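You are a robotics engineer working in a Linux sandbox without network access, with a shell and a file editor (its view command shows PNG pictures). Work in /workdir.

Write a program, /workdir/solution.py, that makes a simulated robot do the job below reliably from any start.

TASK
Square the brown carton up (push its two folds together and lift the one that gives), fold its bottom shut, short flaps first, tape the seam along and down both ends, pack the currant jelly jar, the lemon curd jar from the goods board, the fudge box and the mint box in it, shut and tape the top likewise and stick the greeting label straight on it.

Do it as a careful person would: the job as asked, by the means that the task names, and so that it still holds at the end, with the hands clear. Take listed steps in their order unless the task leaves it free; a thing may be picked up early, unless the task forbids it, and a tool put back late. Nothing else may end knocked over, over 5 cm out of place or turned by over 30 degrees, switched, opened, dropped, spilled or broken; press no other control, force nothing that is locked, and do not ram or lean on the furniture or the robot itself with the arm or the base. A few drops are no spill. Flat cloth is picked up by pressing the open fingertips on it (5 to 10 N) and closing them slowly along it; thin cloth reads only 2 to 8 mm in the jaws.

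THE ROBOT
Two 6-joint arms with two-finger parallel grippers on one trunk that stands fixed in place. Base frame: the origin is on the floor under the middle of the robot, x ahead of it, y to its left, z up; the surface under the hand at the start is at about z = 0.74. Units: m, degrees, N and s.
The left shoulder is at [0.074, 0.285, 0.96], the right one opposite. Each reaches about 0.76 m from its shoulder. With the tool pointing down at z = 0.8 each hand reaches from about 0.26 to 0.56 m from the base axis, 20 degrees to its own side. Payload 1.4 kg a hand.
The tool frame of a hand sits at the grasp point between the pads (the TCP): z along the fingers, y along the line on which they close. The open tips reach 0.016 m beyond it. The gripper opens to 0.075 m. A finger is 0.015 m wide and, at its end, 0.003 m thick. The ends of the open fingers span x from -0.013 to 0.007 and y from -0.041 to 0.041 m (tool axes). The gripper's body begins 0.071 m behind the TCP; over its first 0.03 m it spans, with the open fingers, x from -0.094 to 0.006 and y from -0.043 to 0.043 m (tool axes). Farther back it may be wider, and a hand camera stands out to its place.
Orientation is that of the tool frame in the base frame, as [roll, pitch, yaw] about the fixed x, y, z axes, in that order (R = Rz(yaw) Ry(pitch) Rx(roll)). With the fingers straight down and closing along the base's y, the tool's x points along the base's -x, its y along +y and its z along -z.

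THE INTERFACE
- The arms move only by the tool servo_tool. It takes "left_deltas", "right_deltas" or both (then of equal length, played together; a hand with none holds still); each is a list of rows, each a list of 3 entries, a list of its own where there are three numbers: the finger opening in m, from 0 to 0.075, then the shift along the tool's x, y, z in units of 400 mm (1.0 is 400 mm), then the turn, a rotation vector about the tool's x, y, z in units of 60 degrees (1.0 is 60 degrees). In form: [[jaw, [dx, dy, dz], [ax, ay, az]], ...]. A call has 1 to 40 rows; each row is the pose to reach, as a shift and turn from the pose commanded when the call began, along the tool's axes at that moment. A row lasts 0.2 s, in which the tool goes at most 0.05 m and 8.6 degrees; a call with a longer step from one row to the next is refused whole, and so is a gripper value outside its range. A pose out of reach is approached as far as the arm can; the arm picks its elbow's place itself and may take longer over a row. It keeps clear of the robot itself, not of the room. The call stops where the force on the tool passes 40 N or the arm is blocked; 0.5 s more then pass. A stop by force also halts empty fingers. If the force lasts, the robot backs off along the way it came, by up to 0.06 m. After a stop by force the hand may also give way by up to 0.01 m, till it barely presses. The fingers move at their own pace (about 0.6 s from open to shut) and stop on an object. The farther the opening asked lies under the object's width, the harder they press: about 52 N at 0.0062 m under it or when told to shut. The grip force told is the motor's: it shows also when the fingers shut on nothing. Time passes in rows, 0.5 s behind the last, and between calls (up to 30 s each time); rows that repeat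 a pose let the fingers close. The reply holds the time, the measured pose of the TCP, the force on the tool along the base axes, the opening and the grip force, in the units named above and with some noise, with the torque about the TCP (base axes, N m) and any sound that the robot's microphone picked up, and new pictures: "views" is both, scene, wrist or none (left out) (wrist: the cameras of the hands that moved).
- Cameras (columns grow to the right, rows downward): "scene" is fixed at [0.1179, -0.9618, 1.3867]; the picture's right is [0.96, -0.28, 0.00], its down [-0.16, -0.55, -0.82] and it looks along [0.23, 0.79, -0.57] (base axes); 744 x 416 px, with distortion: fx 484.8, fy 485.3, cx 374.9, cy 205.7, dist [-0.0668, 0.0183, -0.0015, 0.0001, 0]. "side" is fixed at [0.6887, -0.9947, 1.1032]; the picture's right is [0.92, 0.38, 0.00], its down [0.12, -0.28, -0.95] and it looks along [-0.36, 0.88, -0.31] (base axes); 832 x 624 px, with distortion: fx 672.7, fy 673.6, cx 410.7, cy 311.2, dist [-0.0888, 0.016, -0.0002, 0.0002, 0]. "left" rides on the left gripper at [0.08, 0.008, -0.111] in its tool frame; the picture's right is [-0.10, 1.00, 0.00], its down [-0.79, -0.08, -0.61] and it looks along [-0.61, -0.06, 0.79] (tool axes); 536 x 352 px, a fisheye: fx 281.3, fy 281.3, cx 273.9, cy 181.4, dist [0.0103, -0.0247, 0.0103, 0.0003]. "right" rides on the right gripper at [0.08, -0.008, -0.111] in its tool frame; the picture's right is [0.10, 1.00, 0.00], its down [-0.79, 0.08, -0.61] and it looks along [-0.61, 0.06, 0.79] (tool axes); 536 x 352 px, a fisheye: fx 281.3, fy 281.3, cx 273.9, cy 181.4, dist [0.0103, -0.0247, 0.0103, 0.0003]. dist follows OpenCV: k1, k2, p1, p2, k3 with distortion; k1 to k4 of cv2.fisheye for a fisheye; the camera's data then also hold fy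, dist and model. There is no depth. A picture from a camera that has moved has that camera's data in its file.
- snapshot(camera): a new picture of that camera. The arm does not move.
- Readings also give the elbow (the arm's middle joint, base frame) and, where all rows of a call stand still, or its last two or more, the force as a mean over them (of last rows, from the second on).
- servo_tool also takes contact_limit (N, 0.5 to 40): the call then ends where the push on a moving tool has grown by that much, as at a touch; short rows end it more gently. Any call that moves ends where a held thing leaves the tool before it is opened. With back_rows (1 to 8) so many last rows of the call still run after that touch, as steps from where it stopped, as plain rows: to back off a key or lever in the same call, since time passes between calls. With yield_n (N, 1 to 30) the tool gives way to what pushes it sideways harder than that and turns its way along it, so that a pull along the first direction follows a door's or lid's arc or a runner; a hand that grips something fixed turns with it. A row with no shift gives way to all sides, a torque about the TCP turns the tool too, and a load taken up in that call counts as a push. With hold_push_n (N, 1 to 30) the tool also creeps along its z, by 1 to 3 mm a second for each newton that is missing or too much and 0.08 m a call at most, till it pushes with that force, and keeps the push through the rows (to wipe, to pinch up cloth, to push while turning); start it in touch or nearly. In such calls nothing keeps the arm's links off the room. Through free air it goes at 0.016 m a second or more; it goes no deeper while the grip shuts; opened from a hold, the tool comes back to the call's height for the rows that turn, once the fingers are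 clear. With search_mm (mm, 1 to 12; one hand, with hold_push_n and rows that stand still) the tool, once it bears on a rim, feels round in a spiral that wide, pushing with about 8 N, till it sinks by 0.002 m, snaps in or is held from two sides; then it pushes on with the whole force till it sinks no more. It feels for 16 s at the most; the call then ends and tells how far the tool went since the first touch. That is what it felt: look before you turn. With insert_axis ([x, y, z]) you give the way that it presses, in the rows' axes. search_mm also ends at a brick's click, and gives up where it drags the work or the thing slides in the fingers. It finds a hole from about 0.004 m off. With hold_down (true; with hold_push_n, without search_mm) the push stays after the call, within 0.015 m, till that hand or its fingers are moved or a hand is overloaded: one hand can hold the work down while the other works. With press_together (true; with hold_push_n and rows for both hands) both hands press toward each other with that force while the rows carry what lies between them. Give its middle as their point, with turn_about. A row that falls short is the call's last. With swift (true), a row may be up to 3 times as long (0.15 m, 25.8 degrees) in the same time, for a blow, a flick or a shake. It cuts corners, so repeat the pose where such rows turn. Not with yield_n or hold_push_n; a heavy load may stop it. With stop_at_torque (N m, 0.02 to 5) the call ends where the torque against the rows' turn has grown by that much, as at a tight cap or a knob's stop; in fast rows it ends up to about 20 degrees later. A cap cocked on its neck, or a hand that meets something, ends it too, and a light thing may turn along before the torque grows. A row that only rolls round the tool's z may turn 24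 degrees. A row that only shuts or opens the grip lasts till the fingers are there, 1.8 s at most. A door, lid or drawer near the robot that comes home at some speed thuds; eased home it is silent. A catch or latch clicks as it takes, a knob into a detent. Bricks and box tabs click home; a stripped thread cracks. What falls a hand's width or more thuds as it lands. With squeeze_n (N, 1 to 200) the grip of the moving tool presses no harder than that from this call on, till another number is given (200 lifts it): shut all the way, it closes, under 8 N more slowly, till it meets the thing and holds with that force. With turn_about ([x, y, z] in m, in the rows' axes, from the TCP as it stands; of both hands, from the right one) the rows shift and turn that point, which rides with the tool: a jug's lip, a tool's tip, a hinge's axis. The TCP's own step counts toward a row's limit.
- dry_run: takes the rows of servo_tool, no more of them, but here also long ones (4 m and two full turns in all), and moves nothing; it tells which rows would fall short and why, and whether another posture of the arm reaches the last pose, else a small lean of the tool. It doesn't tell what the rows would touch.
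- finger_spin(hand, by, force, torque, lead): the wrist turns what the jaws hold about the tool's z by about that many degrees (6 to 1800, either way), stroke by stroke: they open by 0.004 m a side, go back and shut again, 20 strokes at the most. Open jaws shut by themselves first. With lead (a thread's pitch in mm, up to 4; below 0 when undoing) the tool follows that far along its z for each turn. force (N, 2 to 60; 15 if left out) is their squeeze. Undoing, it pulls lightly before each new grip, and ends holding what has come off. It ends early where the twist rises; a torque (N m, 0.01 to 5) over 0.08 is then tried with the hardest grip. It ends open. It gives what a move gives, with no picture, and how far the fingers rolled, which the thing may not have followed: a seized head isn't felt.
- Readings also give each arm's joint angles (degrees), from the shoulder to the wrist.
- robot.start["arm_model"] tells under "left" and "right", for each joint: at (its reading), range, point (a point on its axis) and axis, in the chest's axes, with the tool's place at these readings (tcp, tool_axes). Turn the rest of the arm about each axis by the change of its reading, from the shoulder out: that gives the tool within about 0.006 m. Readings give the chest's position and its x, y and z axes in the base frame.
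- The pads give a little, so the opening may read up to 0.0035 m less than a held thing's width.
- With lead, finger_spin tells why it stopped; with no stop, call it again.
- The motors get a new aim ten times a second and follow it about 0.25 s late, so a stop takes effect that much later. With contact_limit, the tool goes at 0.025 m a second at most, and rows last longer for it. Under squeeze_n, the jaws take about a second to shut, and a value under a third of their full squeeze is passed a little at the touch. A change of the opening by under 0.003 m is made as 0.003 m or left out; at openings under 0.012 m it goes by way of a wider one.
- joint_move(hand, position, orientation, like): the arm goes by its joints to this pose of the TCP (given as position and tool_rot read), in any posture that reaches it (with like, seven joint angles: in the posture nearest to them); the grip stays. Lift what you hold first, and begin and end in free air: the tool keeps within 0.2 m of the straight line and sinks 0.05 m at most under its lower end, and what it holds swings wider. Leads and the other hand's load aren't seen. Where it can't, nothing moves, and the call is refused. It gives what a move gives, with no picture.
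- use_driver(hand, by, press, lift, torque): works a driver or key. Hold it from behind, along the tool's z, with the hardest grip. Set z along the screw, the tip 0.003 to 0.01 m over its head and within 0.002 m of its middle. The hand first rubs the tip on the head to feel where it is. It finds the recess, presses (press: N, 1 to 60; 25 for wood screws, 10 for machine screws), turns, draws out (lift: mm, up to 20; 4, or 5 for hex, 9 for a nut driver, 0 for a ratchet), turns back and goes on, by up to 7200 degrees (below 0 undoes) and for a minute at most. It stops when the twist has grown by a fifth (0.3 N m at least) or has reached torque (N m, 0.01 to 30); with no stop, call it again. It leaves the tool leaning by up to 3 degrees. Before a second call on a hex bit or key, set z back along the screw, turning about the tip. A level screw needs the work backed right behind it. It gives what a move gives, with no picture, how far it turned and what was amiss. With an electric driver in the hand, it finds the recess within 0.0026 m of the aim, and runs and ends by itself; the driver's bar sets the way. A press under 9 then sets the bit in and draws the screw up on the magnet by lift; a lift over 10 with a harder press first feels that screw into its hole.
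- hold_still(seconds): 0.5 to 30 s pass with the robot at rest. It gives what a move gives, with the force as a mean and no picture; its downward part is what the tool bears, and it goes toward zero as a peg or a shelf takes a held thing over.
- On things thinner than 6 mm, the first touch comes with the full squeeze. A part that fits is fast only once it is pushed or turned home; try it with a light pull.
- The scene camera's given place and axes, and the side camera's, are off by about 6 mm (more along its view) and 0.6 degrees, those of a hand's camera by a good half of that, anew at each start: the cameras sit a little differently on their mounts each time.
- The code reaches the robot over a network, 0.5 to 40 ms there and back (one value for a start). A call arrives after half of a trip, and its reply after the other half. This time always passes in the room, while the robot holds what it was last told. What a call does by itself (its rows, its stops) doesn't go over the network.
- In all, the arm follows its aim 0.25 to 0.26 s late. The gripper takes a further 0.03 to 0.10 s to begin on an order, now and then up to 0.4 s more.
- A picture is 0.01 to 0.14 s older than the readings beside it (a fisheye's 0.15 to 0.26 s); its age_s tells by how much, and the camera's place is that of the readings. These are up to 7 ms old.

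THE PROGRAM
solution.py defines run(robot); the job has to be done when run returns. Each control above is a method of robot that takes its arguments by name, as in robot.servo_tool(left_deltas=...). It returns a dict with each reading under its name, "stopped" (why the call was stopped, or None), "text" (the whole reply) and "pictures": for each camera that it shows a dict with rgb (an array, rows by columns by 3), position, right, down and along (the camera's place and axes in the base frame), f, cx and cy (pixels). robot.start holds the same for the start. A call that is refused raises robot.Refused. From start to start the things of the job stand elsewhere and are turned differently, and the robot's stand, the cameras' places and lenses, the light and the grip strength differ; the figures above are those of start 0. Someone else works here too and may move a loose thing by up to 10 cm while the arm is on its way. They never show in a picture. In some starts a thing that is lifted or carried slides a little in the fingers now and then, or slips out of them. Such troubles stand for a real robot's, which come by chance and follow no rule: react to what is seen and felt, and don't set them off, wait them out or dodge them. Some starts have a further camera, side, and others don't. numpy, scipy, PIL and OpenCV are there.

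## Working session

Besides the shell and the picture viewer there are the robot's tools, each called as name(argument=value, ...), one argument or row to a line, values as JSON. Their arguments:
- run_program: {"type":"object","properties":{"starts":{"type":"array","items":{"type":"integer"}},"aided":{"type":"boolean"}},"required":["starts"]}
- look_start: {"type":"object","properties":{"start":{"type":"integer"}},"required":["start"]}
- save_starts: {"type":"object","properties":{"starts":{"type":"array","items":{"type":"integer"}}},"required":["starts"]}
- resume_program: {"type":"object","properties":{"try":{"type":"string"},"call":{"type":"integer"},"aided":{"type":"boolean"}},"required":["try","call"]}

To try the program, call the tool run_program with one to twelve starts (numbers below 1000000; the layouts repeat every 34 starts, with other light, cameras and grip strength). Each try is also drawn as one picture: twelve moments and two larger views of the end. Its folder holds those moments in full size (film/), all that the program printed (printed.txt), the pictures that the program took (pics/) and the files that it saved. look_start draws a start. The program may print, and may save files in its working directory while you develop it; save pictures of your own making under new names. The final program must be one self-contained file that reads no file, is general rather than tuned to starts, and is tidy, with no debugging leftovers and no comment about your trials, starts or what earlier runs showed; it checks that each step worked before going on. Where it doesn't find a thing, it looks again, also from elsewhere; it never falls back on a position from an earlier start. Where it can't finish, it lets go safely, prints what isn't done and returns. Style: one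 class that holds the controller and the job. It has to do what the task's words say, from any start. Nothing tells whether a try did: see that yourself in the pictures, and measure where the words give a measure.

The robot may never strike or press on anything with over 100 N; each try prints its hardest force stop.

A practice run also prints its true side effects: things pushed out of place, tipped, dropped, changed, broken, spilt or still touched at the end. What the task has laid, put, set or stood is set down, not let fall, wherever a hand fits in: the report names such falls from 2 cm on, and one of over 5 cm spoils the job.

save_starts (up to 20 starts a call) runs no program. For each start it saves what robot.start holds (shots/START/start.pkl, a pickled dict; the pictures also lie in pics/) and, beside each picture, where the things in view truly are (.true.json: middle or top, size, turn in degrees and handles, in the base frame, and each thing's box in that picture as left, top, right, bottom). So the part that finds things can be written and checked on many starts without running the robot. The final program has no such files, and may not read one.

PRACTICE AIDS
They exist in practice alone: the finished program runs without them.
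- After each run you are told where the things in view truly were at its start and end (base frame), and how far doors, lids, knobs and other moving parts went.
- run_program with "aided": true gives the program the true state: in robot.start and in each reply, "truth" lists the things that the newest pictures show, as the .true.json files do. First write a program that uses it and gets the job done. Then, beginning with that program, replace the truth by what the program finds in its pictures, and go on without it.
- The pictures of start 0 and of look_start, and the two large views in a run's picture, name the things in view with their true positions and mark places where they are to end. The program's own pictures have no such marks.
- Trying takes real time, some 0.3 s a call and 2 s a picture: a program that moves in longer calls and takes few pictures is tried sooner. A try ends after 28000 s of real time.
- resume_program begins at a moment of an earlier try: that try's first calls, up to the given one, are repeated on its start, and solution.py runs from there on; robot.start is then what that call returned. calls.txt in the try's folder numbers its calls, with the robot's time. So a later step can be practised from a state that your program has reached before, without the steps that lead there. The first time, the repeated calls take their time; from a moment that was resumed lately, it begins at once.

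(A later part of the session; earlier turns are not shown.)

```bash
cd /workdir; cat src/55_scene.py src/60_see.py src/72_carry.py
```

```text
    # ------------------------------------------------------------------ the things on the table

    def parts(self, name):
        return list(self.plates(self.shear, self.bends).values()) if name == "carton" else SHAPES[name][0]

    def forget(self, name):
        """A thing that is in the hand, or gone, is no obstacle."""
        self.obstacles = {key: box for key, box in self.obstacles.items() if not key.startswith(name)}

    def note(self, name, frame):
        """Record where a thing stands."""
        self.forget(name)
        self.at[name] = frame
        parts = self.plates(self.shear, self.bends) if name == "carton" else dict(enumerate(self.parts(name)))
        if name == "tape gun":
            parts["frame"] = block(pose([0.06, -0.035, 0.029], spin(2, -25)), [0.12, 0.05, 0.058])
        if name == "label":
            self.obstacles["feeder"] = block(frame @ pose([0.0255, 0, 0.037]), [0.118, 0.12, 0.074])
        self.obstacles.update(zip((f"{name} {key}" for key in parts), self.posed(parts.values(), frame)))

    def search(self, views, name, frame, reach, turns=None):
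        """The best place for a thing within reach of a frame, or None where the pictures do not show it."""
        parts, hues, period = SHAPES.get(name, (self.parts(name), [], 360))
        places = self.likely_places(views, parts, frame, reach, period / 2 if turns is None else turns)
        if name == "label":
            places += [(at @ pose(matrix=spin(2, 180)), score) for at, score in places]
        taken = [at[:2, 3] for other, at in self.at.items() if other not in (name, "carton", "goods board")]
        rated = [(score ** 2 * min(share + 0.1, 0.4), at) for at, score in places
                 if all(np.linalg.norm(at[:2, 3] - spot) > 0.045 for spot in taken)
                 for share in [min(self.hue_share(views, at, hues))] if share > 0.1]
        return max(rated, key=lambda pair: pair[0])[1] if rated else None

    def confirm(self, views, name, frame, reach=0.012):
        """A thing's exact frame if it stands within reach of the given one, else None."""
        if frame is None:
            return None
        parts, hues, period = SHAPES.get(name, (self.parts(name), [], 360))
        frame, fit = self.match(views, name, parts, frame, reach, 500 * reach * (period > 0))
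        return frame if fit > 0.33 and max(self.hue_share(views, frame, hues)) > 0.1 else None

    def take_stock(self, views, points):
        """Find the table's edge, the leaflet and all the things of the job."""
        wood = self.grid(pose(TABLE * UP), (0.35, 0.65), (-0.6, 0.3), 0.01)
        for hand in HANDS:
            samples = [self.resample(view, wood) for view in views if view.name == hand]
            self.wood[hand] = np.median(np.vstack([self.tones(rgb[seen]) for rgb, seen in samples]), 0)
        nearest = np.sort(points[self.on_table(points, True), 0])[2]
        rim = self.grid(pose(TABLE * UP), (nearest - 0.07, nearest + 0.03), (-0.6, 0.2), 0.003)
        self.edge = rim[self.level_field(views, rim)[2:-6, :, 0].mean(1).argmax() + 2, 0, 0]
        self.obstacles["table"] = brick([self.edge + 0.5, 0, TABLE - 0.1], [1.0, 2.0, 0.2])
        self.note_leaflet(points)
        for name in ("tape gun", "label", "fudge box", "mint box", "currant jelly jar", "lemon curd jar", "carton"):
            start = pose([0.5, -0.15, TABLE + BOARD * (name in GOODS)])
            if name == "carton":
                start = self.lying(start)
            for spot in (None, (0.4, 0.15), (0.4, -0.4), (0.6, 0.1), (0.55, -0.25), (0.3, -0.1)):
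                if spot:
                    views = views + [self.lookout("left" if spot[1] > -0.15 else "right", np.r_[spot, TABLE])]
                frame = self.search(views, name, start, (0.35, 0.6))
                frame = self.confirm(views, name, frame, 0.005)
                if frame is not None:
                    self.note(name, frame)
                    break
            else:
                raise Unfinished(f"the {name} is not found")
        middle = pose(np.r_[np.mean([self.at[name][:2, 3] for name in GOODS], 0), TABLE], self.at["mint box"][:3, :3])
        self.note("goods board", self.match(views, "goods board", self.parts("goods board"), middle, 0.008, 3)[0])

    def note_leaflet(self, points):
        """The leaflet is the largest leaning plane among the points above the table."""
        points = points[(np.abs(points - [0.75, -0.3, TABLE + 0.17]) < [0.3, 0.4, 0.15]).all(1)]
        if len(points) < 30:
            return
        a, b, c = points[np.random.default_rng(0).integers(len(points), size=(3, 500))]
        normals = unit(np.cross(b - a, c - a) + 1e-9 * UP)
        inside = (np.abs(((points - a[:, None]) * normals[:, None]).sum(-1)) < 0.003) & (np.abs(normals[:, 2:]) < 0.8)
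        points = points[inside[inside.sum(1).argmax()]]
        normal = np.linalg.svd(points - points.mean(0))[2][2]
        face = pose(points.mean(0), aim(normal * np.sign(normal[2]), UP))
        low, high = np.percentile(place(inverse(face), points)[:, 1], [3, 97])
        middle = [(TABLE + 0.12 - face[2, 3]) / face[2, 0], (low + high) / 2, -0.05]
        self.obstacles["leaflet"] = block(face @ pose(middle), [0.38, max(high - low + 0.12, 0.47), 0.1])

    def lookout(self, hand, target, distance=0.3, steepness=60, earlier=(), dip=20):
        """Take a picture of a point from a clear posture, as unlike the earlier ones as can be."""
        azimuth = heading(target - self.base[hand])
        axes = attitude(*np.meshgrid(azimuth + np.arange(-75, 76, 15), np.arange(-45, 61, 15),
                                     np.arange(-120, 121, 30))).reshape(-1, 3, 3)
        sight = np.tile(axes @ spin(1, -dip)[:, 2], (2, 1))
        away = np.repeat([distance, 1.25 * distance], len(axes))
        eyes = target - away[:, None] * sight
        tools = pose(eyes - np.tile(axes @ self.mount[hand][:3, 3], (2, 1)), np.tile(axes, (2, 1, 1)))
        effort = np.abs(self.solve(hand, tools)[0] - self.goal[hand]).max(1)
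        cost = (np.degrees(np.arcsin(-sight[:, 2])) - steepness) ** 2 / 40000 + 0.1 * (away - distance) + 0.004 * effort
        for view in earlier:
            cost = cost + 0.05 * np.maximum(sight @ unit(target - view.frame[:3, 3]) - 0.6, 0)
        best = self.choose(hand, tools[:, None], cost, enough=0.045, jaw=0)[0]
        self.go(hand, tools[best], 0, hold=2)
        return self.snap(hand)

    def locate(self, name, hand):
        """Look a thing up afresh; it may have been moved."""
        views, last = [], self.at[name]
        for attempt in range(5):
            spot = last[:3, 3] + 0.04 * UP - (0.04 * last[:3, 0] if name == "tape gun" else 0)
            views.append(self.lookout(hand, spot, 0.24 + 0.05 * min(attempt, 2), earlier=views))
            frame = self.confirm(views, name, last)
            if frame is None and attempt:
                levels = {last[2, 3]} | ({TABLE, TABLE + BOARD} if name in GOODS else set())
                found = [self.search(views, name, shifted(last, (z - last[2, 3]) * UP), 0.1 + 0.03 * attempt)
                         for z in levels]
                frame = next((f for f in (self.confirm(views, name, at, 0.008) for at in found) if f is not None), None)
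            if frame is not None:
                self.note(name, frame)
                return frame
        raise Unfinished(f"the {name} is not found again")

    def reach_for(self, name, plan, jaw, back):
        """Bring an open hand just short of a thing and look that it is still there: the plan, made exact."""
        for attempt in range(4):
            frame, chosen = self.at[name], plan()
            hand, near = chosen.hand, backed(frame @ chosen.grip, back)
            self.make_way(hand, near)
            self.go(hand, near, jaw)
            self.settle(hand)
            seen = self.confirm([self.snap(hand)], name, frame, 0.008)
            if seen is not None:
                self.note(name, seen)
                return chosen
            self.line(**{hand: shifted(near, 0.03 * UP)})
            if np.abs(self.locate(name, hand) - frame)[:2, 3].max() < 0.005 and attempt:
                self.go(hand, near, jaw)
                self.settle(hand)
                return chosen
        raise Unfinished(f"the {name} is not where the hand looks for it")

    # ------------------------------------------------------------------ the carton's shape

    @staticmethod
    def wall(side, shear):
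        """A wall's frame (x along it, y outward, z toward the top) in the carton's, and its length."""
        sign, slant = 1 if side in ("front", "right") else -1, spin(2, shear)
        if side in ("front", "back"):
            middle, out, length = sign * WIDTH / 2 * slant[:, 1], sign * EY, LENGTH
        else:
            middle, out, length = sign * LENGTH / 2 * EX, sign * slant[:, 0], WIDTH
        return pose(middle + CARD / 2 * out, np.stack([np.cross(out, UP), out, UP], 1)), length

    def flap(self, end, side, angle, shear):
        """A flap's frame (x along its hinge, y outward, z toward its rim) in the carton's."""
        wall = self.wall(side, shear)[0] @ pose(matrix=spin(1, 90 - 90 * ENDS[end]))
        return wall @ pose(HINGE[side] * UP, spin(0, angle))

    def plates(self, shear, bends):
        """The carton's walls and flaps by name, in its own frame."""
        plates = {}
        for side in HINGE:
            wall, length = self.wall(side, shear)
            plates[side] = block(wall, [length, CARD, 2 * HINGE[side]], 0, [ENDS[e] for e in ENDS if abs(bends[e, side]) < 15])
            for end in ENDS:
                middle = self.flap(end, side, bends[end, side], shear) @ pose(FLAP / 2 * UP)
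                plates[f"{end} {side}"] = block(middle, [length - 0.004, CARD, FLAP], 0, [-1])
        return plates

    def lying(self, frame, shear=FLAT):
        """The carton's frame when it lies on its front wall, with the seam along a frame's x."""
        height = TABLE + CARD + WIDTH / 2 * np.cos(np.radians(shear))
        return pose(np.r_[frame[:2, 3], height], spin(2, heading(frame[:3, 0])) @ spin(0, -90))

    def agreement(self, views, parts, others=(), blur=0.001):
        """How much of the outline of some parts the pictures show."""
        points, ways = self.outline(parts)
        total = 0.0
        for view in views:
            seen, across = self.sighted(view, points, ways, list(parts) + list(others) + self.occluders("carton"))
            if seen.any():
                total += (self.support(view, points[None, seen], across, blur) - 0.1).sum()
        return total

    def sheared(self, frame, shear):
        """The carton's frame at another shear; a carton that lies keeps its lowest wall in place."""
        moved = (spin(2, self.shear) - spin(2, shear))[:, 1] * WIDTH / 2
        return frame @ pose(moved * np.round(-frame[2, 1]))

    def size_up(self, views, frame, reach=0.005, slack=0, flaps=()):
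        """Fit the carton's place, its shear within some slack and some flaps' bends: its frame and how well it fits."""
        def fitted(shear, finest):
            parts = list(self.plates(shear, self.bends).values())
            return self.match(views, "carton", parts, self.sheared(frame, shear), reach, 400 * reach, finest) + (shear,)

        for step, finest in ((7, 0.011), (2, 0.003)):
            shears = np.unique(np.clip(self.shear + step * np.arange(-(slack // step), slack // step + 1), -45, FLAT))
            frame, fit, self.shear = max((fitted(shear, finest) for shear in shears), key=lambda found: found[1])
            reach, slack = min(reach, 0.006), min(slack, 4)
            for key in flaps:
                name = " ".join(key)
                others = self.posed([p for k, p in self.plates(self.shear, self.bends).items() if k != name], frame)
                angles = np.arange(-12, 100, 4) if step > 2 else self.bends[key] + np.arange(-5, 6)
                self.bends[key] = max(angles, key=lambda angle: self.agreement(
                    views, self.posed([self.plates(self.shear, {**self.bends, key: angle})[name]], frame), others,
                    0.0002 * step) - 0.03 * abs(angle - self.bends[key]))
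        return fitted(self.shear, 0.0015)[:2]

    def recognise(self, views, guesses, slack, flaps):
        """Take the carton's place and shape from pictures, near one of some frames if need be; False if unsure."""
        shape = self.shear, self.bends

        def sized_up(frame, reach):
            self.shear, self.bends = shape[0], dict(shape[1])
            return self.size_up(views, frame, reach, slack, flaps) + (self.shear, self.bends)

        found = [sized_up(guesses[0], 0.025)]
        if found[0][1] < SURE + 0.15:
            shapes = [list(self.plates(shape[0] + more, shape[1]).values()) for more in ((0, -12, 12) if slack else (0,))]
            places = [self.match(views, "carton", parts, at, 0.015, 6, 0.016) for guess in guesses for parts in shapes
                      for at, _ in self.likely_places(views, parts, guess, 0.15, 90)[:8]]
            found += [sized_up(at, 0.015) for at, _ in sorted(places, key=lambda pair: -pair[1])[:3]]
        frame, fit, self.shear, self.bends = max(found, key=lambda entry: entry[1])
        self.last_fit = fit
        if fit > SURE:
            self.note("carton", frame)
        else:
            self.shear, self.bends = shape
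        return fit > SURE

    def inspect(self, expected, slack=0, flaps=(), otherwise=()):
        """Measure the carton from fresh pictures; it may have slid, tipped or been moved."""
        views = []
        self.note("carton", expected)
        for attempt in range(3):
            for hand in HANDS:
                views.append(self.lookout(hand, expected[:3, 3], 0.35 + 0.03 * attempt, 54, views, 27))
            views += [self.snap("scene")] if attempt == 1 else []
            if self.recognise(views, [expected, *otherwise], slack + 21 * attempt * (slack > 0), flaps):
                return
        raise Unfinished("the carton is not as it should be")

    # ------------------------------------------------------------------ carrying the empty carton

    def work_places(self, end):
        """Frames of the standing carton, that end up, at which both arms can work on it, and what each costs."""
        x, y = options(np.arange(0.39, 0.5, 0.015), np.arange(-0.36, 0.01, 0.015))
        yaw = 108 + np.degrees(np.arctan2(y + 0.3, x - 0.06)) * 0.7
        spots = pose(np.c_[x, y, 0 * x + TABLE + 0.02], spin(2, yaw))
        needed = np.vstack([lattice([-0.15, 0.15], np.linspace(-0.09, 0.09, 7), [0.02]),
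                            lattice(np.linspace(-0.11, 0.11, 7), [-0.15, 0.1], [-0.015])])
        room = self.room(place(spots, needed), ("carton", "tape gun") + self.packed)
        cost = (np.hypot(2 * (x - 0.44), y + 0.13) + 8 * np.maximum(0.02 - room, 0)
                + 8 * np.maximum(self.edge + 0.115 - x, 0))
        best = np.argmin(cost)
        height = TABLE + (0.127 if end == "bottom" else SHUT)
        return [(pose([x[best], y[best], height], spin(2, yaw[best] + turn + half) @ spin(0, 90 - 90 * ENDS[end])),
                 0.0002 * abs(turn)) for turn in (0, -10, 10, 25, 45, -30, 65, -55, 90) for half in (0, 180)]

    def flap_grips(self, side, reach=(0.052,), slants=np.arange(-70, 71, 10)):
        """Tool poses, in a flap's frame, that take it by its faces, and the choices that they stand for."""
        half = self.wall(side, 0)[1] / 2 - 0.02
        choice = options(np.linspace(-half, half, 7), reach, slants, [0, 180])
        along, reach, slant, roll = choice
        return tip_at(np.c_[along, 0 * along, reach], spin(1, slant) @ DOWN @ spin(2, roll)), choice

    def plan_carry(self, frame, targets):
        """How to take the carton by a flap and set it down at the best of some frames with their costs."""
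        plates, plans = self.plates(self.shear, self.bends).values(), []
        for side in HINGE:
            grips, (along, _, slant, _) = self.flap_grips(side, [0.05])
            flap, later = (self.flap("bottom", side, self.bends["bottom", side], s) for s in (self.shear, min(self.shear, RELAXED)))
            fit = np.minimum(self.fitting(flap @ grips, plates, 0.04), 0.01)
            grips, along, fit = grips[fit > 0.003], along[fit > 0.003], fit[fit > 0.003]
            rim = place(frame @ flap, FLAP * UP)
            swivels = [0] if abs((frame @ flap)[2, 0]) < 0.8 else [0, -12, 12, -24, 24]
            swung = pose(rim, spin(2, swivels)) @ pose(-rim) @ frame
            taken, grips = (swung[:, None] @ flap @ grips).reshape(-1, 4, 4), later @ grips
            steps = np.stack([backed(taken, 0.045), taken, shifted(taken, 0.04 * UP)], 1)
            cramped = np.maximum(0.01 - self.room(place(swung, self.outline(plates, 0.03)[0])), 0)
            cost = ((0.00012 + cramped)[:, None] * np.abs(swivels)[:, None] + 0.05 * np.abs(along)).ravel()
            for hand in HANDS:
                ends = np.array([[at @ grips, shifted(at @ grips, 0.02 * UP)] for at, _ in targets])
                ease = np.minimum(self.solve(hand, ends)[1].min(1), 10) * 0.001
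                prices = np.array([price for _, price in targets])
                goal = np.argmax(ease - prices[:, None] - (ease < 0.003), 0)
                enough = np.minimum(fit, 2 * ease[goal, np.arange(len(grips))])
                total = cost + np.tile(prices[goal], len(swivels))
                best, worth = self.choose(hand, steps, total, np.tile(enough, len(swivels)), jaw=0.05,
                                          ignore=["carton"], other=False)
                swivel, k = swivels[best // len(grips)], best % len(grips)
                plans.append(SimpleNamespace(hand=hand, side=side, tool=taken[best], grip=grips[k], swivel=swivel,
                                             target=targets[goal[k]][0], worth=worth, merit=worth - total[best]))
        return max(plans, key=lambda plan: plan.merit)

    def off_flap(self, hand, tool, end, side):
        """The nearest pose, along the fingers or toward the rim, at which a hand is clear of a flap."""
        flap = self.obstacles[f"carton {end} {side}"]
        ways = unit(np.outer([0, 1, 2, 3], flap.frame[:3, 2]) - np.outer([3, 2, 1, 0], tool[:3, 2]))
        shifts = (np.arange(0.03, 0.1, 0.008)[:, None, None] * ways).reshape(-1, 3)
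        tools = pose(tool[:3, 3] + shifts, tool[:3, :3])
        off = np.minimum(self.fitting(tools, [flap], 0), 0.012)
        return tools[self.choose(hand, tools[:, None], 0.05 * np.linalg.norm(shifts, axis=1), off, jaw=0.03, other=False)[0]]

    def take_flap(self, hand, tool, end, side, jaw):
        """Grip a flap by its faces; where the fingers shut on something else, let go and say False."""
        near = self.off_flap(hand, tool, end, side)
        self.go(hand, near, jaw)
        self.settle(hand)
        if self.line(**{hand: tool}, speed=0.05):
            self.settle(hand, within=0.004, tries=1)
            if jaw > 0.04:
                self.grip(hand, 0, squeeze_n=20)
            if 0.0013 < self.grip(hand, 0, squeeze_n=200) < 0.005:
                return True
        self.leave(hand, jaw, near)
        return False

    def leave(self, hand, jaw, clear):
        """Open the fingers and draw them away to a pose."""
        self.load[hand], self.bearing[hand] = None, TIP * UP
        self.grip(hand, jaw, push={hand: 0 * UP})
        self.line(**{hand: clear}, speed=0.08)

    def carry(self, targets):
        """Take the empty carton by a flap and stand it at one of some frames."""
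        frame = self.at["carton"]
        plan = self.plan_carry(frame, targets)
        hand, goal, relaxed = plan.hand, plan.target @ plan.grip, min(self.shear, RELAXED)
        self.rest(MATE[hand])
        if not self.take_flap(hand, plan.tool, "bottom", plan.side, 0.06 if plan.swivel else 0.04):
            return self.inspect(frame, slack=14)
        corners = lattice([-0.095, 0, 0.095], [-0.066, 0, 0.066], [-0.115, -0.04, 0.04, 0.115])
        self.take("carton", hand, inverse(plan.grip), 0.1, np.c_[corners, 0 * corners[:, 0] + 0.012])
        self.line(**{hand: shifted(plan.tool, 0.04 * UP)}, speed=0.05)
        self.go(hand, shifted(goal, 0.02 * UP), speed=0.15)
        self.settle(hand, within=0.004, tries=1)
        self.line(**{hand: goal}, speed=0.03)
        self.shear = relaxed
        self.note("carton", plan.target)
        self.load[hand] = None
        self.leave(hand, 0.035, self.off_flap(hand, goal, "bottom", plan.side))
        self.inspect(plan.target, slack=14)

    def take(self, name, hand, in_hand, mass, balls, centre=(0, 0, 0)):
        """Record that a hand bears a thing: its frame in the tool's, its mass and balls that cover it."""
        self.forget(name)
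        self.load[hand] = SimpleNamespace(name=name, frame=in_hand, mass=mass, centre=place(in_hand, centre),
                                          balls=np.c_[place(in_hand, balls[:, :3]), balls[:, 3]])

    def bring(self, end, within=0.02):
        """Stand the carton, that end up, where both arms can work on it, its x axis to the left."""
        for attempt in range(6):
            targets = self.work_places(end)
            frame, best = self.at["carton"], targets[0][0]
            if (frame[2, 2] * ENDS[end] > 0.9 and np.linalg.norm(frame[:2, 3] - best[:2, 3]) < within * (1 + attempt / 4)
                    and abs(wrap(heading(frame[:3, 0]) - heading(best[:3, 0]), 180)) < 400 * within * (1 + attempt / 4)):
                break
            if self.taped:
                self.shove(best)
            else:
                self.carry(targets)
        else:
            raise Unfinished("the carton cannot be stood where it is to be worked on")
        if frame[:3, 0] @ best[:3, 0] < 0:
            self.bends = {(e, OPPOSITE[side]): bend for (e, side), bend in self.bends.items()}
            self.note("carton", frame @ pose(matrix=spin(2, 180)))
```

```bash
cd /workdir; cat src/74_fold.py src/78_turn.py src/80_pack.py src/82_label.py src/90_run.py; cat dev/trial.py
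```

```text
    # ------------------------------------------------------------------ folding the flaps

    def other_plates(self, end, side):
        """The carton's parts but for one flap, and the goods in it, as they stand."""
        return [box for name, box in self.obstacles.items()
                if name.startswith(("carton",) + self.packed) and name != f"carton {end} {side}"]

    @staticmethod
    def rolling(choice, angle):
        """Tool poses, in the upright flap's frame: they bend it gripped, then press it on with the outer fingertip."""
        along, first_slant, roll, last_slant, last_bend = choice
        t, opened = np.clip((angle - GRIPPED) / 30, 0, 1), angle > GRIPPED
        axes = (spin(0, min(angle, GRIPPED) * (1 - t) + last_bend * t) @ spin(1, first_slant * (1 - t) + last_slant * t)
                @ DOWN @ spin(2, roll))
        spot = np.multiply.outer(along, EX) + spin(0, angle) @ [0, 0.002 * opened, np.interp(angle, [55, 125], [0.056, 0.052])]
        return pose(spot, axes) @ pose(np.multiply.outer(opened * (roll / 90 - 1), 0.015 * EY) - TIP * UP)

    def plan_crease(self, end, side, last):
        """Which hand is to crease a short flap, and how."""
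        upright = self.at["carton"] @ self.flap(end, side, 0, self.shear)
        choice = options(np.linspace(-0.06, 0.06, 9), np.arange(-60, 61, 10), [0, 180], np.arange(-40, 41, 10), [-20, -5, 10, 25])
        choice = choice[:, np.abs(choice[1] - choice[3]) <= 30]
        first = self.bends[end, side]
        tools = [upright @ self.rolling(choice, max(a, first)) for a in (0, 28, GRIPPED, GRIPPED + 1, 70, 85, last)]
        tools = np.stack([backed(tools[0], 0.035)] + tools + [shifted(tools[-2], 0.025 * UP)], 1)
        plans = []
        for hand in HANDS:
            margin = self.solve(hand, tools)[1].min(1)
            able = np.flatnonzero(margin >= min(margin.max() - 3, 3))
            fit = self.fitting(tools[able], self.other_plates(end, side), 0.03, 4).min(1)
            cost = 0.00002 * np.abs(choice[1] - choice[3])[able] + 0.02 * np.abs(choice[0, able])
            best, worth = self.choose(hand, tools[able], cost, np.minimum(fit, 0.012), jaw=0.03, ignore=("carton",) + self.packed,
                                      other=False)
            plans.append(SimpleNamespace(hand=hand, choice=choice[:, able[best]], upright=upright, worth=worth))
        return max(plans, key=lambda plan: plan.worth)

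    def crease(self, end, side, last):
        """Bend a short flap in past flat and hold it there, so that it stays low when it springs back."""
        plan, first = self.plan_crease(end, side, last), self.bends[end, side]
        hand = plan.hand

        def way(*angles):
            return {hand: [plan.upright @ self.rolling(plan.choice, angle) for angle in angles]}

        tool = way(first)[hand][0]
        self.make_way(hand, np.array(way(first, 55, last)[hand]))
        if first > GRIPPED:
            self.go(hand, shifted(tool, 0.03 * UP), 0.03)
        elif self.take_flap(hand, tool, end, side, 0.03):
            self.bearing[hand] = place(inverse(tool), plan.upright[:3, 3])
            self.lean(**{hand: -7 * UP})
            self.line(**way(*np.linspace(first, GRIPPED, 5)[1:]), speed=0.05, turn_speed=25)
        else:
            return
        first = max(first, GRIPPED)
        self.jaw[hand], self.bearing[hand] = 0.03, np.array([0, 0.015 * (1 - plan.choice[2] / 90), TIP])
        self.line(**way(first + 2), speed=0.03, hold=2, push={hand: -6 * UP - plan.upright[:3, 1]})
        self.line(**way(*np.linspace(first, last, 8)[1:]), speed=0.04, turn_speed=25, hold=1, push={hand: -6 * UP})
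        self.robot.hold_still(seconds=SETTING_TIME)
        back = way(last - 15, 85)[hand]
        self.line(**{hand: back + [shifted(back[1], 0.025 * UP)]}, speed=0.06, push={hand: [0 * UP] * 3})
        self.bearing[hand] = TIP * UP
        self.bends[end, side], self.shear = 0.6 * last, np.clip(self.shear, -4, 4)

    def seam(self, end):
        """A frame on the middle of the shut upper end: x along the seam to the left, z up."""
        frame = self.at["carton"]
        return pose(frame[:3, 3] + SHUT * UP, spin(2, heading(frame[:3, 0])))

    def plan_long(self, end, side, other):
        """How the left hand is to grip a long flap so that it can bend it nearly flat."""
        frame, first = self.at["carton"], self.bends[end, side]
        grips, (along, reach, _, _) = self.flap_grips(side, [0.045, 0.055], np.arange(-100, 101, 10))
        tools = np.stack([frame @ self.flap(end, side, max(a, first), self.shear) @ grips for a in (0, 25, 50, 78)], 1)
        others = self.other_plates(end, side)
        fit = np.minimum(self.fitting(tools[:, 0], others + [self.obstacles[f"carton {end} {side}"]], 0.035),
                         2 * self.fitting(tools[:, 1:3], others, 0.004).min(1) + 0.004)
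        fit = np.minimum(fit, self.fitting(tools[:, 3], [block(frame, [0.217, 0.157, 0.1])], 0.004) + 0.01)
        tools = np.concatenate([backed(tools[:, :1], 0.04), tools], 1)
        best, worth = self.choose("left", tools, 0.05 * (0.055 - reach), np.minimum(fit, 0.012), jaw=0.004,
                                  ignore=("carton",) + self.packed, other=other)
        return SimpleNamespace(grip=grips[best], worth=worth)

    def plan_holding(self, end):
        """Where the right hand's open fingertips hold both short flaps down, clear of the far long flap."""
        seam = self.seam(end)
        rims = [FLAP * np.sin(np.radians(min(self.bends[end, side], 90))) for side in ("left", "right")]
        across, pitch, turn = options([0.01, 0.02, 0.03], np.arange(5, 31, 5), [-12, 0, 12])
        spots = np.c_[0 * across + (rims[0] - rims[1]) / 2, across, 0 * across - 0.011]
        tools = seam @ tip_at(spots, attitude(turn - 90, pitch))
        tools = np.stack([shifted(tools, 0.05 * UP), tools], 1)
        walls = [box for name, box in self.obstacles.items() if name.endswith(("front", "back"))]
        cost = 0.1 * np.abs(across - 0.02) + 0.0001 * (np.abs(pitch - 20) + 2 * np.abs(turn))
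        best, worth = self.choose("right", tools, cost, np.minimum(self.fitting(tools, walls, OPEN).min(1), 0.008), jaw=OPEN,
                                  ignore=("carton",) + self.packed, other=False)
        return SimpleNamespace(tool=tools[best, 1], worth=worth)

    def fold_long(self, end, side, holding):
        """Bend a long flap over the short ones and hold it there; the right hand may keep those down at first."""
        frame, first = self.at["carton"], self.bends[end, side]
        if holding:
            hold = self.plan_holding(end).tool
            self.make_way("right", hold)
            self.go("right", shifted(hold, 0.05 * UP), OPEN)
            self.settle("right")
            self.line(right=shifted(hold, -(hold[:3, 3] - self.seam(end)[:3, 3]) @ frame[:3, 0] * frame[:3, 0]), speed=0.04,
                      push={"right": -2.5 * UP})
        else:
            self.rest("right")
        grip = self.plan_long(end, side, True).grip

        def way(*angles):
            return [frame @ self.flap(end, side, angle, self.shear) @ grip for angle in angles]

        taken = self.take_flap("left", way(first)[0], end, side, 0.03)
        if taken:
            self.bearing["left"] = place(inverse(grip), np.clip(grip[0, 3], -0.06, 0.06) * EX)
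            self.lean(left=-4 * UP)
            self.line(left=way(*np.linspace(first, max(first, 45), 6)[1:]), speed=0.05, turn_speed=25)
        if holding:
            self.line(right=shifted(backed(self.aimed("right"), 0.1), 0.01 * UP), push={"right": 0 * UP})
        if taken:
            self.line(left=way(55, 65, 78), speed=0.05, turn_speed=25)
            self.robot.hold_still(seconds=SETTING_TIME)
            self.line(left=way(65, 47), speed=0.05, push={"left": 0 * UP})
            self.bends.update({(end, side): 44.0, (end, "left"): 84.0, (end, "right"): 84.0})
            self.note("carton", frame)
            self.leave("left", 0.025, self.off_flap("left", way(47)[0], end, side))

    def fold(self, end):
        """Fold one end's flaps in, the short ones first, each till it stays far enough down."""
        far, near = ("front", "back") if end == "bottom" else ("back", "front")
        over_jars = 105 if end == "top" else 122
        for side, last in (("left", over_jars), ("right", 122), (far, 78), (near, 78)):
            for attempt in range(5):
                if self.bends[end, side] > 0.6 * last - (13 if last == 78 else 9):
                    break
                if attempt == 4:
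                    raise Unfinished(f"a {end} flap does not stay down")
                self.bring(end, 0.04)
                if last == 78:
                    self.fold_long(end, side, side == far)
                else:
                    self.crease(end, side, last)
                self.inspect(self.at["carton"], 8 if last > 78 else 0, [(end, side)])

    # ------------------------------------------------------------------ moving the taped carton

    def plan_pinch(self, middles, alongs, hands=HANDS):
        """Fingertip poses on both end walls, leaning enough to grip, that follow a way of the point between them."""
        plan = SimpleNamespace(worth=np.inf, tools={})
        turn, roll = options(np.arange(-90, 91, 7.5), [1, -1])
        bulk = block(pose(np.mean(middles, 0), aim(UP, alongs[len(alongs) // 2])), [0.216, 0.3, 0.26])
        for hand in hands:
            inward = SIDE[hand] * np.array(alongs)
            down = rotation(np.outer(np.radians(turn), inward.mean(0))) @ -UP
            axes = aim(0.67 * inward.mean(0) + 0.74 * down, roll[:, None] * np.cross(down, inward.mean(0)))
            tools = tip_at(middles - 0.11 * inward, axes[:, None])
            best, worth = self.choose(hand, tools, 0.00002 * np.abs(turn), 0.012, jaw=0, skip=FINGERTIPS,
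                                      ignore=("carton",) + self.packed, other=False, extra=[bulk])
            plan.tools[hand], plan.worth = tools[best], min(plan.worth, worth)
        return plan

    def pinch(self, middles, alongs):
        """Press a fingertip on each end wall and move the carton by them."""
        tools = self.plan_pinch(middles, alongs).tools
        self.make_way("left", tools["left"])
        for hand in HANDS:
            self.go(hand, shifted(tools[hand][0], -0.018 * SIDE[hand] * alongs[0]), 0)
        self.settle(*HANDS)
        self.line(*(tools[h][0] for h in HANDS), speed=0.02)
        self.lean(**{h: 8 * SIDE[h] * alongs[0] for h in HANDS})
        for k in range(1, len(middles)):
            lift = 0.5 * UP * (middles[k][2] > middles[k - 1][2] - 0.001)
            self.line(*(tools[h][k] for h in HANDS), speed=0.04, push={h: 8 * SIDE[h] * alongs[k] + lift for h in HANDS})
        self.lean(left=0 * UP, right=0 * UP)
        self.line(*(shifted(tools[h][-1], -0.02 * SIDE[h] * alongs[-1]) for h in HANDS), speed=0.04)

    def shove(self, target):
        """Slide the standing carton toward a frame, turning it by 25 degrees at most."""
        frame = self.at["carton"]
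        turn = np.clip(wrap(heading(target[:3, 0]) - heading(frame[:3, 0]), 180), -25, 25)
        goal = pose(np.r_[target[:2, 3], frame[2, 3]], spin(2, turn) @ frame[:3, :3])
        way = np.array([blend(frame, goal, t) for t in (0, 0.5, 1)])
        self.pinch(way[:, :3, 3] + 0.02 * frame[:3, 2], way[:, :3, 0] * np.sign(frame[1, 0]))
        self.inspect(goal)

    @staticmethod
    def tipped(frame, quarters):
        """The frame of the carton with a shut bottom after quarter turns about its seam."""
        axes = frame[:3, :3] @ spin(0, 90 * quarters)
        return pose(np.r_[frame[:2, 3], TABLE + (0.127, WIDTH / 2 + CARD, SHUT)[round(axes[2, 2]) + 1]], axes)

    def turn_over(self):
        """Stand the carton on its bottom: lifted by its ends off the middle, it tips over one edge and then the next."""
        for attempt in range(6):
            frame = self.at["carton"]
            if frame[2, 2] > 0.9:
                return self.bring("top")
            if frame[2, 2] < -0.9:
                self.bring("bottom", 0.04)
                frame = self.at["carton"]
                onward, pivot, edge, carry = np.cross(frame[:3, 0], UP), (-0.048, 0.0), (0.0785, -0.127), 0.08
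            else:
                onward, pivot, edge, carry = -frame[:3, 2], (-0.04, 0.022), (SHUT, -0.0785), 0.04
            arm = np.subtract(edge, pivot)
            start = frame[:3, 3] + pivot[0] * onward + pivot[1] * UP
            high, low = TABLE + np.hypot(*arm) + 0.012, TABLE + arm[0]
            way = [(0, start[2]), ((carry - 0.05) / 2, high), (carry - 0.05, high), (carry, (high + low) / 2), (carry, low - 0.002)]
            self.pinch(np.array([np.r_[start[:2] + ahead * onward[:2], z] for ahead, z in way]), [frame[:3, 0]] * len(way))
            quarter = round(np.cross(UP, onward) @ frame[:3, 0])
            frame = shifted(frame, (carry + pivot[0] - pivot[1]) * onward)
            self.inspect(self.tipped(frame, quarter), otherwise=[self.tipped(frame, k * quarter) for k in (0, 2, 3)])
        raise Unfinished("the carton does not turn over")

    # ------------------------------------------------------------------ packing

    def plan_move(self, name, hand, spots, costs):
        """How a hand is to take one of the goods and set it down at the best of some frames, which may lean."""
        jar = name.endswith("jar")
        pitches = np.arange(-20, 51, 10)
        grips = pose((0.056 if jar else 0.036) * UP, spin(2, 90) @ attitude(0, pitches))
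        turns = spin(2, np.arange(0, 360, 15 if jar else 180))
        takes = self.at[name] @ pose(matrix=turns)[:, None] @ grips
        chosen = [self.choose(hand, np.stack([backed(tools, 0.07), tools, shifted(tools, 0.05 * UP)], 1), 0, 0.008,
                              jaw=OPEN, ignore=[name, "goods board"], other=False) for tools in np.swapaxes(takes, 0, 1)]
        tools = (spots[:, None] @ grips).reshape(-1, 4, 4)
        rise = 0.19 if self.within_carton(spots[0]) else 0.05
        tools = np.stack([shifted(tools, z * UP) for z in (0, 0.03, 0.06, 0.1, rise)], 1)
        enough = np.tile([worth for _, worth in chosen], len(spots))
        able = np.flatnonzero(self.solve(hand, tools)[1].min(1) + 1000 * np.minimum(enough, 0) > 1)
        if not len(able):
            return SimpleNamespace(worth=-1.0)
        near = [box for key, box in self.obstacles.items() if key.startswith(("carton",) + self.packed)]
        enough = np.minimum(enough[able], self.fitting(tools[able], near, 0.061 if jar else 0.058).min(1) + 0.003)
        cost = (np.reshape(costs, (-1, 1)) + 0.00002 * np.abs(pitches)).ravel()[able]
        best, worth = self.choose(hand, tools[able], cost, enough, jaw=0.06, other=False,
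                                  ignore=(name, "carton", "goods board") + self.packed)
        spot, k = divmod(able[best], len(grips))
        turn = pose(matrix=turns[chosen[k][0]])
        return SimpleNamespace(hand=hand, grip=turn @ grips[k], spot=spots[spot] @ inverse(turn), worth=worth, rise=rise)

    def within_carton(self, frame):
        return (np.abs(place(inverse(self.at["carton"]), frame[:3, 3]))[:2] < [LENGTH / 2, WIDTH / 2]).all()

    def plan_packing(self, name):
        """Into the carton at once if a hand reaches both places, else to where the right hand can take over."""
        jar = name.endswith("jar")
        x, y, yaw, lean = options([-0.006, 0, 0.006, 0.012][jar:], [-0.006, 0, 0.006], np.arange(0, 360, 15 if jar else 90),
                                  [-14, -7, 0, 7, 14])
        floor = TABLE + 2 * CARD - self.at["carton"][2, 3] + 0.026 * np.abs(np.sin(np.radians(lean)))
        spots = self.at["carton"] @ pose(np.c_[x + SLOTS[name][0], y + SLOTS[name][1], floor], spin(2, yaw) @ spin(1, lean))
        rim = self.outline(self.parts(name), 0.012)[0]
        near = [box for key, box in self.obstacles.items() if key.startswith(self.packed + tuple(f"carton {s}" for s in HINGE))]
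        gap = np.min([self.distance(place(spots, rim), box).min(-1) for box in near], 0)
        costs = 0.0002 * np.abs(lean) + 0.05 * np.hypot(x, y) + np.maximum(0.008 - gap, 0)
        plans = [self.plan_move(name, hand, spots[gap > 0.002], costs[gap > 0.002]) for hand in HANDS]
        plan = max(plans, key=lambda plan: plan.worth + 0.002 * (plan is plans[1]))
        if plan.worth > 0 or np.linalg.norm((self.at[name][:3, 3] - self.base["right"])[:2]) < 0.47:
            return plan
        x, y, yaw = options(np.arange(max(self.edge + 0.05, 0.26), 0.55, 0.02), np.arange(-0.3, 0.13, 0.02),
                            [0] if jar else [75, 90, 105, 255, 270, 285])
        spots = np.c_[x, y, 0 * x + TABLE]
        board = self.distance(spots + 0.004 * UP, block(self.at["goods board"], [0.18, 0.18, 1]))
        spots[:, 2] += BOARD * (board < 0)
        room = np.minimum(self.room((spots + 0.03 * UP)[:, None], (name, "goods board")) - 0.035, np.abs(board) + 0.01 * (board < 0))
        costs = 0.2 * np.maximum(np.hypot(x - 0.06, y + 0.3) - 0.43, 0) + np.maximum(0.045 - room, 0) - 0.01 * y
        order = np.argsort(costs)[:40]
        turns = spin(2, np.arange(0, 360, 30) if jar else [0])
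        spots = pose(spots[order, None], spin(2, yaw[order])[:, None] @ turns).reshape(-1, 4, 4)
        return self.plan_move(name, "left", spots, np.repeat(costs[order], len(turns)))

    def pack(self, name):
        """Put one of the goods into the carton."""
        jar = name.endswith("jar")
        width, height = (0.053, 0.072) if jar else (0.05, 0.042)
        balls = np.c_[lattice([0], [-0.01, 0.01] if not jar else [0], [0.025, height - 0.022]), [0.028] * (4 - 2 * jar)]
        for attempt in range(6):
            self.bring("top", 0.04)
            plan = self.reach_for(name, lambda: self.feasible(self.plan_packing(name), f"reach the {name}"), OPEN, 0.07)
            hand, tool = plan.hand, self.at[name] @ plan.grip
            self.line(**{hand: tool}, speed=0.06)
            self.settle(hand, within=0.003, tries=1)
            if abs(self.grip(hand, 0, squeeze_n=25) - width + 0.001) > 0.005:
                self.leave(hand, OPEN, backed(tool, 0.07))
                continue
            self.take(name, hand, inverse(plan.grip), 0.25 if jar else 0.08, balls, (0, 0, height / 2))
            self.line(**{hand: shifted(tool, 0.05 * UP)}, speed=0.08)
            tool, level = plan.spot @ plan.grip, pose(plan.spot[:3, 3], spin(2, heading(plan.spot[:3, 0])))
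            if not self.within_carton(plan.spot):
                self.put_down(hand, plan.spot, OPEN, 0.07)
                continue
            self.make_way(hand, shifted(tool, plan.rise * UP))
            self.go(hand, shifted(tool, plan.rise * UP), speed=0.18)
            self.line(**{hand: shifted(tool, 0.11 * UP)}, speed=0.08)
            self.settle(hand)
            self.line(**{hand: shifted(tool, 0.012 * UP)}, speed=0.05)
            self.load[hand] = None
            self.line(**{hand: shifted(tool, -0.001 * UP)}, speed=0.02, hold=2, push={hand: -2 * UP})
            self.grip(hand, width + 0.008, push={hand: 0 * UP}, squeeze_n=200)
            self.line(**{hand: [shifted(tool, z * UP) for z in (0.05, 0.16)]}, speed=0.08)
            self.note(name, level)
            self.packed += (name,)
            return self.inspect(self.at["carton"])
        raise Unfinished(f"the {name} cannot be packed")

    @staticmethod
    def feasible(plan, what):
        if plan.worth < -0.05:
            raise Unfinished(f"the arms cannot {what}")
        return plan

    # ------------------------------------------------------------------ the label

    def label_arc(self, angles):
        """Frames of the label, level and along the seam, as the pinched end comes down about the end that is stuck."""
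        angles = np.radians(angles)
        shift = np.c_[0.096 - 0.095 * np.cos(angles), 0 * angles - 0.022, 0.095 * np.sin(angles) - 0.0745]
        return self.seam("top") @ pose(matrix=spin(2, 180)) @ pose(shift)

    def plan_label(self):
        """The left hand pinches the end that overhangs the feeder, tilting the sheet about its short axis only."""
        tilt, turn, roll = options([22, 28, 34], np.arange(-50, 51, 10), [1, -1])
        grips = tip_at([-0.039, 0, 0.0745], spin(1, tilt) @ spin(2, turn) @ aim(EX, np.outer(roll, EY)))
        taken = self.at["label"] @ grips
        tools = np.stack([backed(taken, 0.05), taken] + [frame @ grips for frame in self.label_arc([50, 6])], 1)
        best, worth = self.choose("left", tools, 0.00005 * np.abs(turn) + 0.0002 * np.abs(tilt - 28), 0.006, jaw=0.014,
                                  skip=FINGERTIPS, ignore=["label"], other=False)
        return SimpleNamespace(hand="left", grip=grips[best], worth=worth)

    def stick_label(self):
        """Peel the label off its feeder, lay it on the top from its free end and press it down."""
        self.bring("top", 0.04)
        self.rest("right")
        for attempt in range(4):
            grip = self.reach_for("label", self.plan_label, 0.03, 0.05).grip
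            frame = self.at["label"]
            self.line(left=frame @ grip, speed=0.03)
            self.settle("left")
            self.grip("left", 0, squeeze_n=200)
            self.line(left=frame @ shifted(grip, [-0.03, 0, 0.01]), speed=0.03)
            self.line(left=frame @ shifted(grip, [-0.1, 0, 0.06]), speed=0.05)
            break
        self.take("label", "left", inverse(grip), 0, np.array([(0, 0, 0.05, 0.035), (0.03, 0, 0.02, 0.035)]))
        arc = self.label_arc([52, 45, 35, 25, 15, 6]) @ grip
        self.go("left", shifted(arc[0], 0.015 * UP), speed=0.15)
        self.settle("left")
        self.line(left=arc[1:], speed=0.03)
        self.load["left"] = None
        lying = self.label_arc([0])[0]
        spots = place(lying, np.c_[[0.035, 0.005, -0.025, -0.047], [0] * 4, [0.0745] * 4])
        axes, _ = self.stance("right", spots[:1], cost=0.01 * STANCES[:, 2, 2], enough=0.02, ignore=["carton"],
                              extra=[block(self.at["carton"], [0.217, 0.157, 0.085])])
        self.go("right", tip_at(spots[0] + 0.025 * UP, axes), 0)
        self.settle("right", within=0.004, tries=1)
        self.dab(spots[0], axes)
        self.jaw["left"] = 0.014
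        self.line(left=shifted(arc[-1], 0.007 * UP), hold=3)
        self.line(left=shifted(backed(arc[-1], 0.03), 0.012 * UP), speed=0.03)
        self.line(left=shifted(backed(arc[-1], 0.07), 0.03 * UP), speed=0.05)
        self.rest("left")
        for spot in spots[1:]:
            self.line(right=[shifted(self.aimed("right"), 0.012 * UP), tip_at(spot + 0.012 * UP, axes)], speed=0.05,
                      push={"right": [0 * UP] * 4})
            self.dab(spot, axes)
        self.line(right=shifted(self.aimed("right"), 0.04 * UP), speed=0.05, push={"right": [0 * UP] * 4})
        self.note("label", lying)

    def dab(self, spot, axes):
        self.line(right=tip_at(spot, axes), speed=0.02)
        self.lean(right=-6 * UP)

    # ------------------------------------------------------------------ the job

    def look_around(self):
        views = self.survey()
        points = self.calibrate(views)
        self.take_stock([view for view in views if view.name in HANDS], points)

    def steps(self):
        return [("looking over the table", self.look_around),
                ("squaring the carton", self.square),
                ("standing it bottom up", lambda: self.bring("bottom")),
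                ("folding its bottom", lambda: self.fold("bottom")),
                ("taping its bottom", lambda: self.tape("bottom")),
                ("turning it over", self.turn_over),
                *((f"packing the {name}", lambda name=name: self.pack(name)) for name in GOODS),
                ("folding its top", lambda: self.fold("top")),
                ("taping its top", lambda: self.tape("top")),
                ("sticking the label on", self.stick_label),
                ("putting the tape gun back", lambda: self.move_gun(self.gun_home)),
                ("taking the hands clear", lambda: self.rest(*HANDS))]
"runs the job's steps with checkpoints and compares what is seen with the truth"
import sys;sys.path.insert(0,'/workdir/dev')
from exp import *
from paper import true_frame,TN
import time,traceback
def fmt(v,k=1):return '['+' '.join(f'{x:.0f}' for x in np.ravel(v)*k)+']'
T0=time.time()
class Trial(X):
    last_fit=0;verbose=();seen={}
    def say(s,*a,quiet=False):
        a=(f"[{s.robot.n}] {s.reply['time']:.0f}s"+(f" real {time.time()-T0:.0f} cpu {time.process_time():.0f}" if a[0]=='CK' else ''),*a)
        print(*a,file=open('log.txt','a'))
        if not quiet:print(*a)
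    def snap(s,n):
        v=super().snap(n);s.seen={**s.seen,**s.robot.truth};return v
    def true_carton(s):
        t=s.seen;a=[t[k]['now'] if 'back' not in k else 180-t[k]['now'] for k in t if k.endswith('wall')];sh=90-a[0] if a else s.shear
        A,B,bends=[],[],{}
        for k in HINGE:
            n='brown carton'+('' if k=='front' else f' {k} wall')
            if n in t:A.append(s.wall(k,sh)[0][:3,3]);B.append(t[n]['centre'])
            for e in ENDS:
                f=t.get(f'brown carton {k} {e} flap')
                if f:F=s.flap(e,k,f['now'],sh);A+=[F[:3,3],place(F,[0,0,.038])];B+=[f['pivot'],f['centre']];bends[e,k]=f['now']
        if len(A)<4:return None
        A,B=np.array(A),np.array(B);R=Rotation.align_vectors(B-B.mean(0),A-A.mean(0))[0].as_matrix();F=pose(B.mean(0)-R@A.mean(0),R)
        if F[:3,0]@s.at['carton'][:3,0]<0:F=F@pose(matrix=spin(2,180));bends={(e,OPPOSITE[k]):v for (e,k),v in bends.items()}
        return F,sh,bends
    def compare(s,tag,F=None):
        T=s.true_carton();F=s.at['carton'] if F is None else F
        if T is None:return s.say(tag,'no truth')
        s.say(tag,fmt(F[:3,3],1e3),round(heading(F[:3,0])),'err',fmt((F-T[0])[:3,3],1e3),fmt(np.degrees(rotvec(F[:3,:3]@T[0][:3,:3].T))),f'shear {s.shear:.0f}/{T[1]:.0f} fit {s.last_fit:.2f}',
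              ' '.join(f'{e[0]}{k[0]}{s.bends[e,k]:.0f}/{v:.0f}' for (e,k),v in T[2].items() if (abs(v)>4 or s.bends[e,k]) and not (e=='bottom' and s.at['carton'][2,2]>-.5 and v>85)))
    def inspect(s,expected,*a,**k):
        s.seen={};k0=getattr(s,'looks',0);V=[];snap=s.snap
        s.snap=lambda n:V.append(snap(n)) or V[-1]
        before=dict(shear=s.shear,bends=dict(s.bends),obstacles=dict(s.obstacles))
        try:return super().inspect(expected,*a,**k)
        finally:
            del s.snap;s.compare(f'inspect({len(V)})')
            for v in V:v.fields={}
            pickle.dump(dict(V=V,expected=expected,a=a,k=k,before=before,truth=s.true_carton(),got=s.at['carton']),open(f'look{s.robot.n}.pkl','wb'))
    def locate(s,name,hand):
        s.seen={};F=super().locate(name,hand);s.check(name);return F
    def check(s,name):
        if TN.get(name,name) in s.seen:
            T=true_frame(s.seen,name);F=s.at[name];s.say('found',name,fmt(F[:2,3],1e3),'err',fmt((F-T)[:2,3],1e3),round(wrap(heading(F[:3,0])-heading(T[:3,0]),SHAPES[name][2] or 1)))
    def look_around(s):
        s.seen=dict(s.robot.truth);super().look_around();s.compare('flat')
        pickle.dump(dict(edge=s.edge,leaflet=s.obstacles.get('leaflet'),at=s.at,T=s.seen),open('room.pkl','wb'))
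    def play(s,paths,**k):
        heard=len(s.sounds);r=super().play(paths,**k);f=sys._getframe(1)
        while f.f_code.co_name in('line','lean','grip','play'):f=f.f_back
        while f.f_code.co_name in('sweep','go','roll','dab','bear','stamp','<genexpr>') :f=f.f_back
        s.say(f'{f.f_code.co_name}:{f.f_lineno}',*[f"{h[0]}{fmt(s.point(h,s.bearing[h]),1e3)} e{fmt(s.miss(h),1e3)} o{np.linalg.norm((s.sent[h]-s.read_pose(h))[:3,3])*1e3:.0f}/{np.degrees(np.linalg.norm(rotvec(s.sent[h][:3,:3]@s.read_pose(h)[:3,:3].T))):.0f} r{np.degrees(np.linalg.norm(rotvec(s.tool(h)[:3,:3]@s.aimed(h)[:3,:3].T))):.0f} w{s.width(h)*1e3:.1f}" for h in paths],*s.sounds[heard:],'' if r else 'STOP '+str(s.reply['stopped']),quiet=r and f.f_code.co_name not in s.verbose)
        return r
    def ck(s,name):
        d={k:v for k,v in s.__dict__.items() if k not in('robot','verbose')};d['n']=s.robot.n;d['truth']=s.robot.truth
        pickle.dump(d,open(name+'.pkl','wb'));s.say('CK',name,quiet=True)
def trial(robot,ck=None,stop=99,verbose=(),cls=Trial):
    me=os.getcwd().split('_start')[-1]
    if isinstance(ck,dict):ck=ck[int(me)];ck=f"{ck.split('/')[0]}_start{me}/{ck.split('/')[1]}"
    import shutil;shutil.copy('/workdir/dev/packer.py','packer_copy.txt');b=cls(robot,ck);b.verbose=verbose
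    for k,(name,step) in list(enumerate(b.steps()))[int(ck.split('/s')[-1])+1 if ck else 0:stop+1]:
        try:step()
        except Exception as e:
            b.say('FAILED',name,repr(e),[f'{f.name}:{f.lineno}' for f in traceback.extract_tb(e.__traceback__)[1:]]);b.ck('failed');break
        b.ck(f's{k}')
    return b
```

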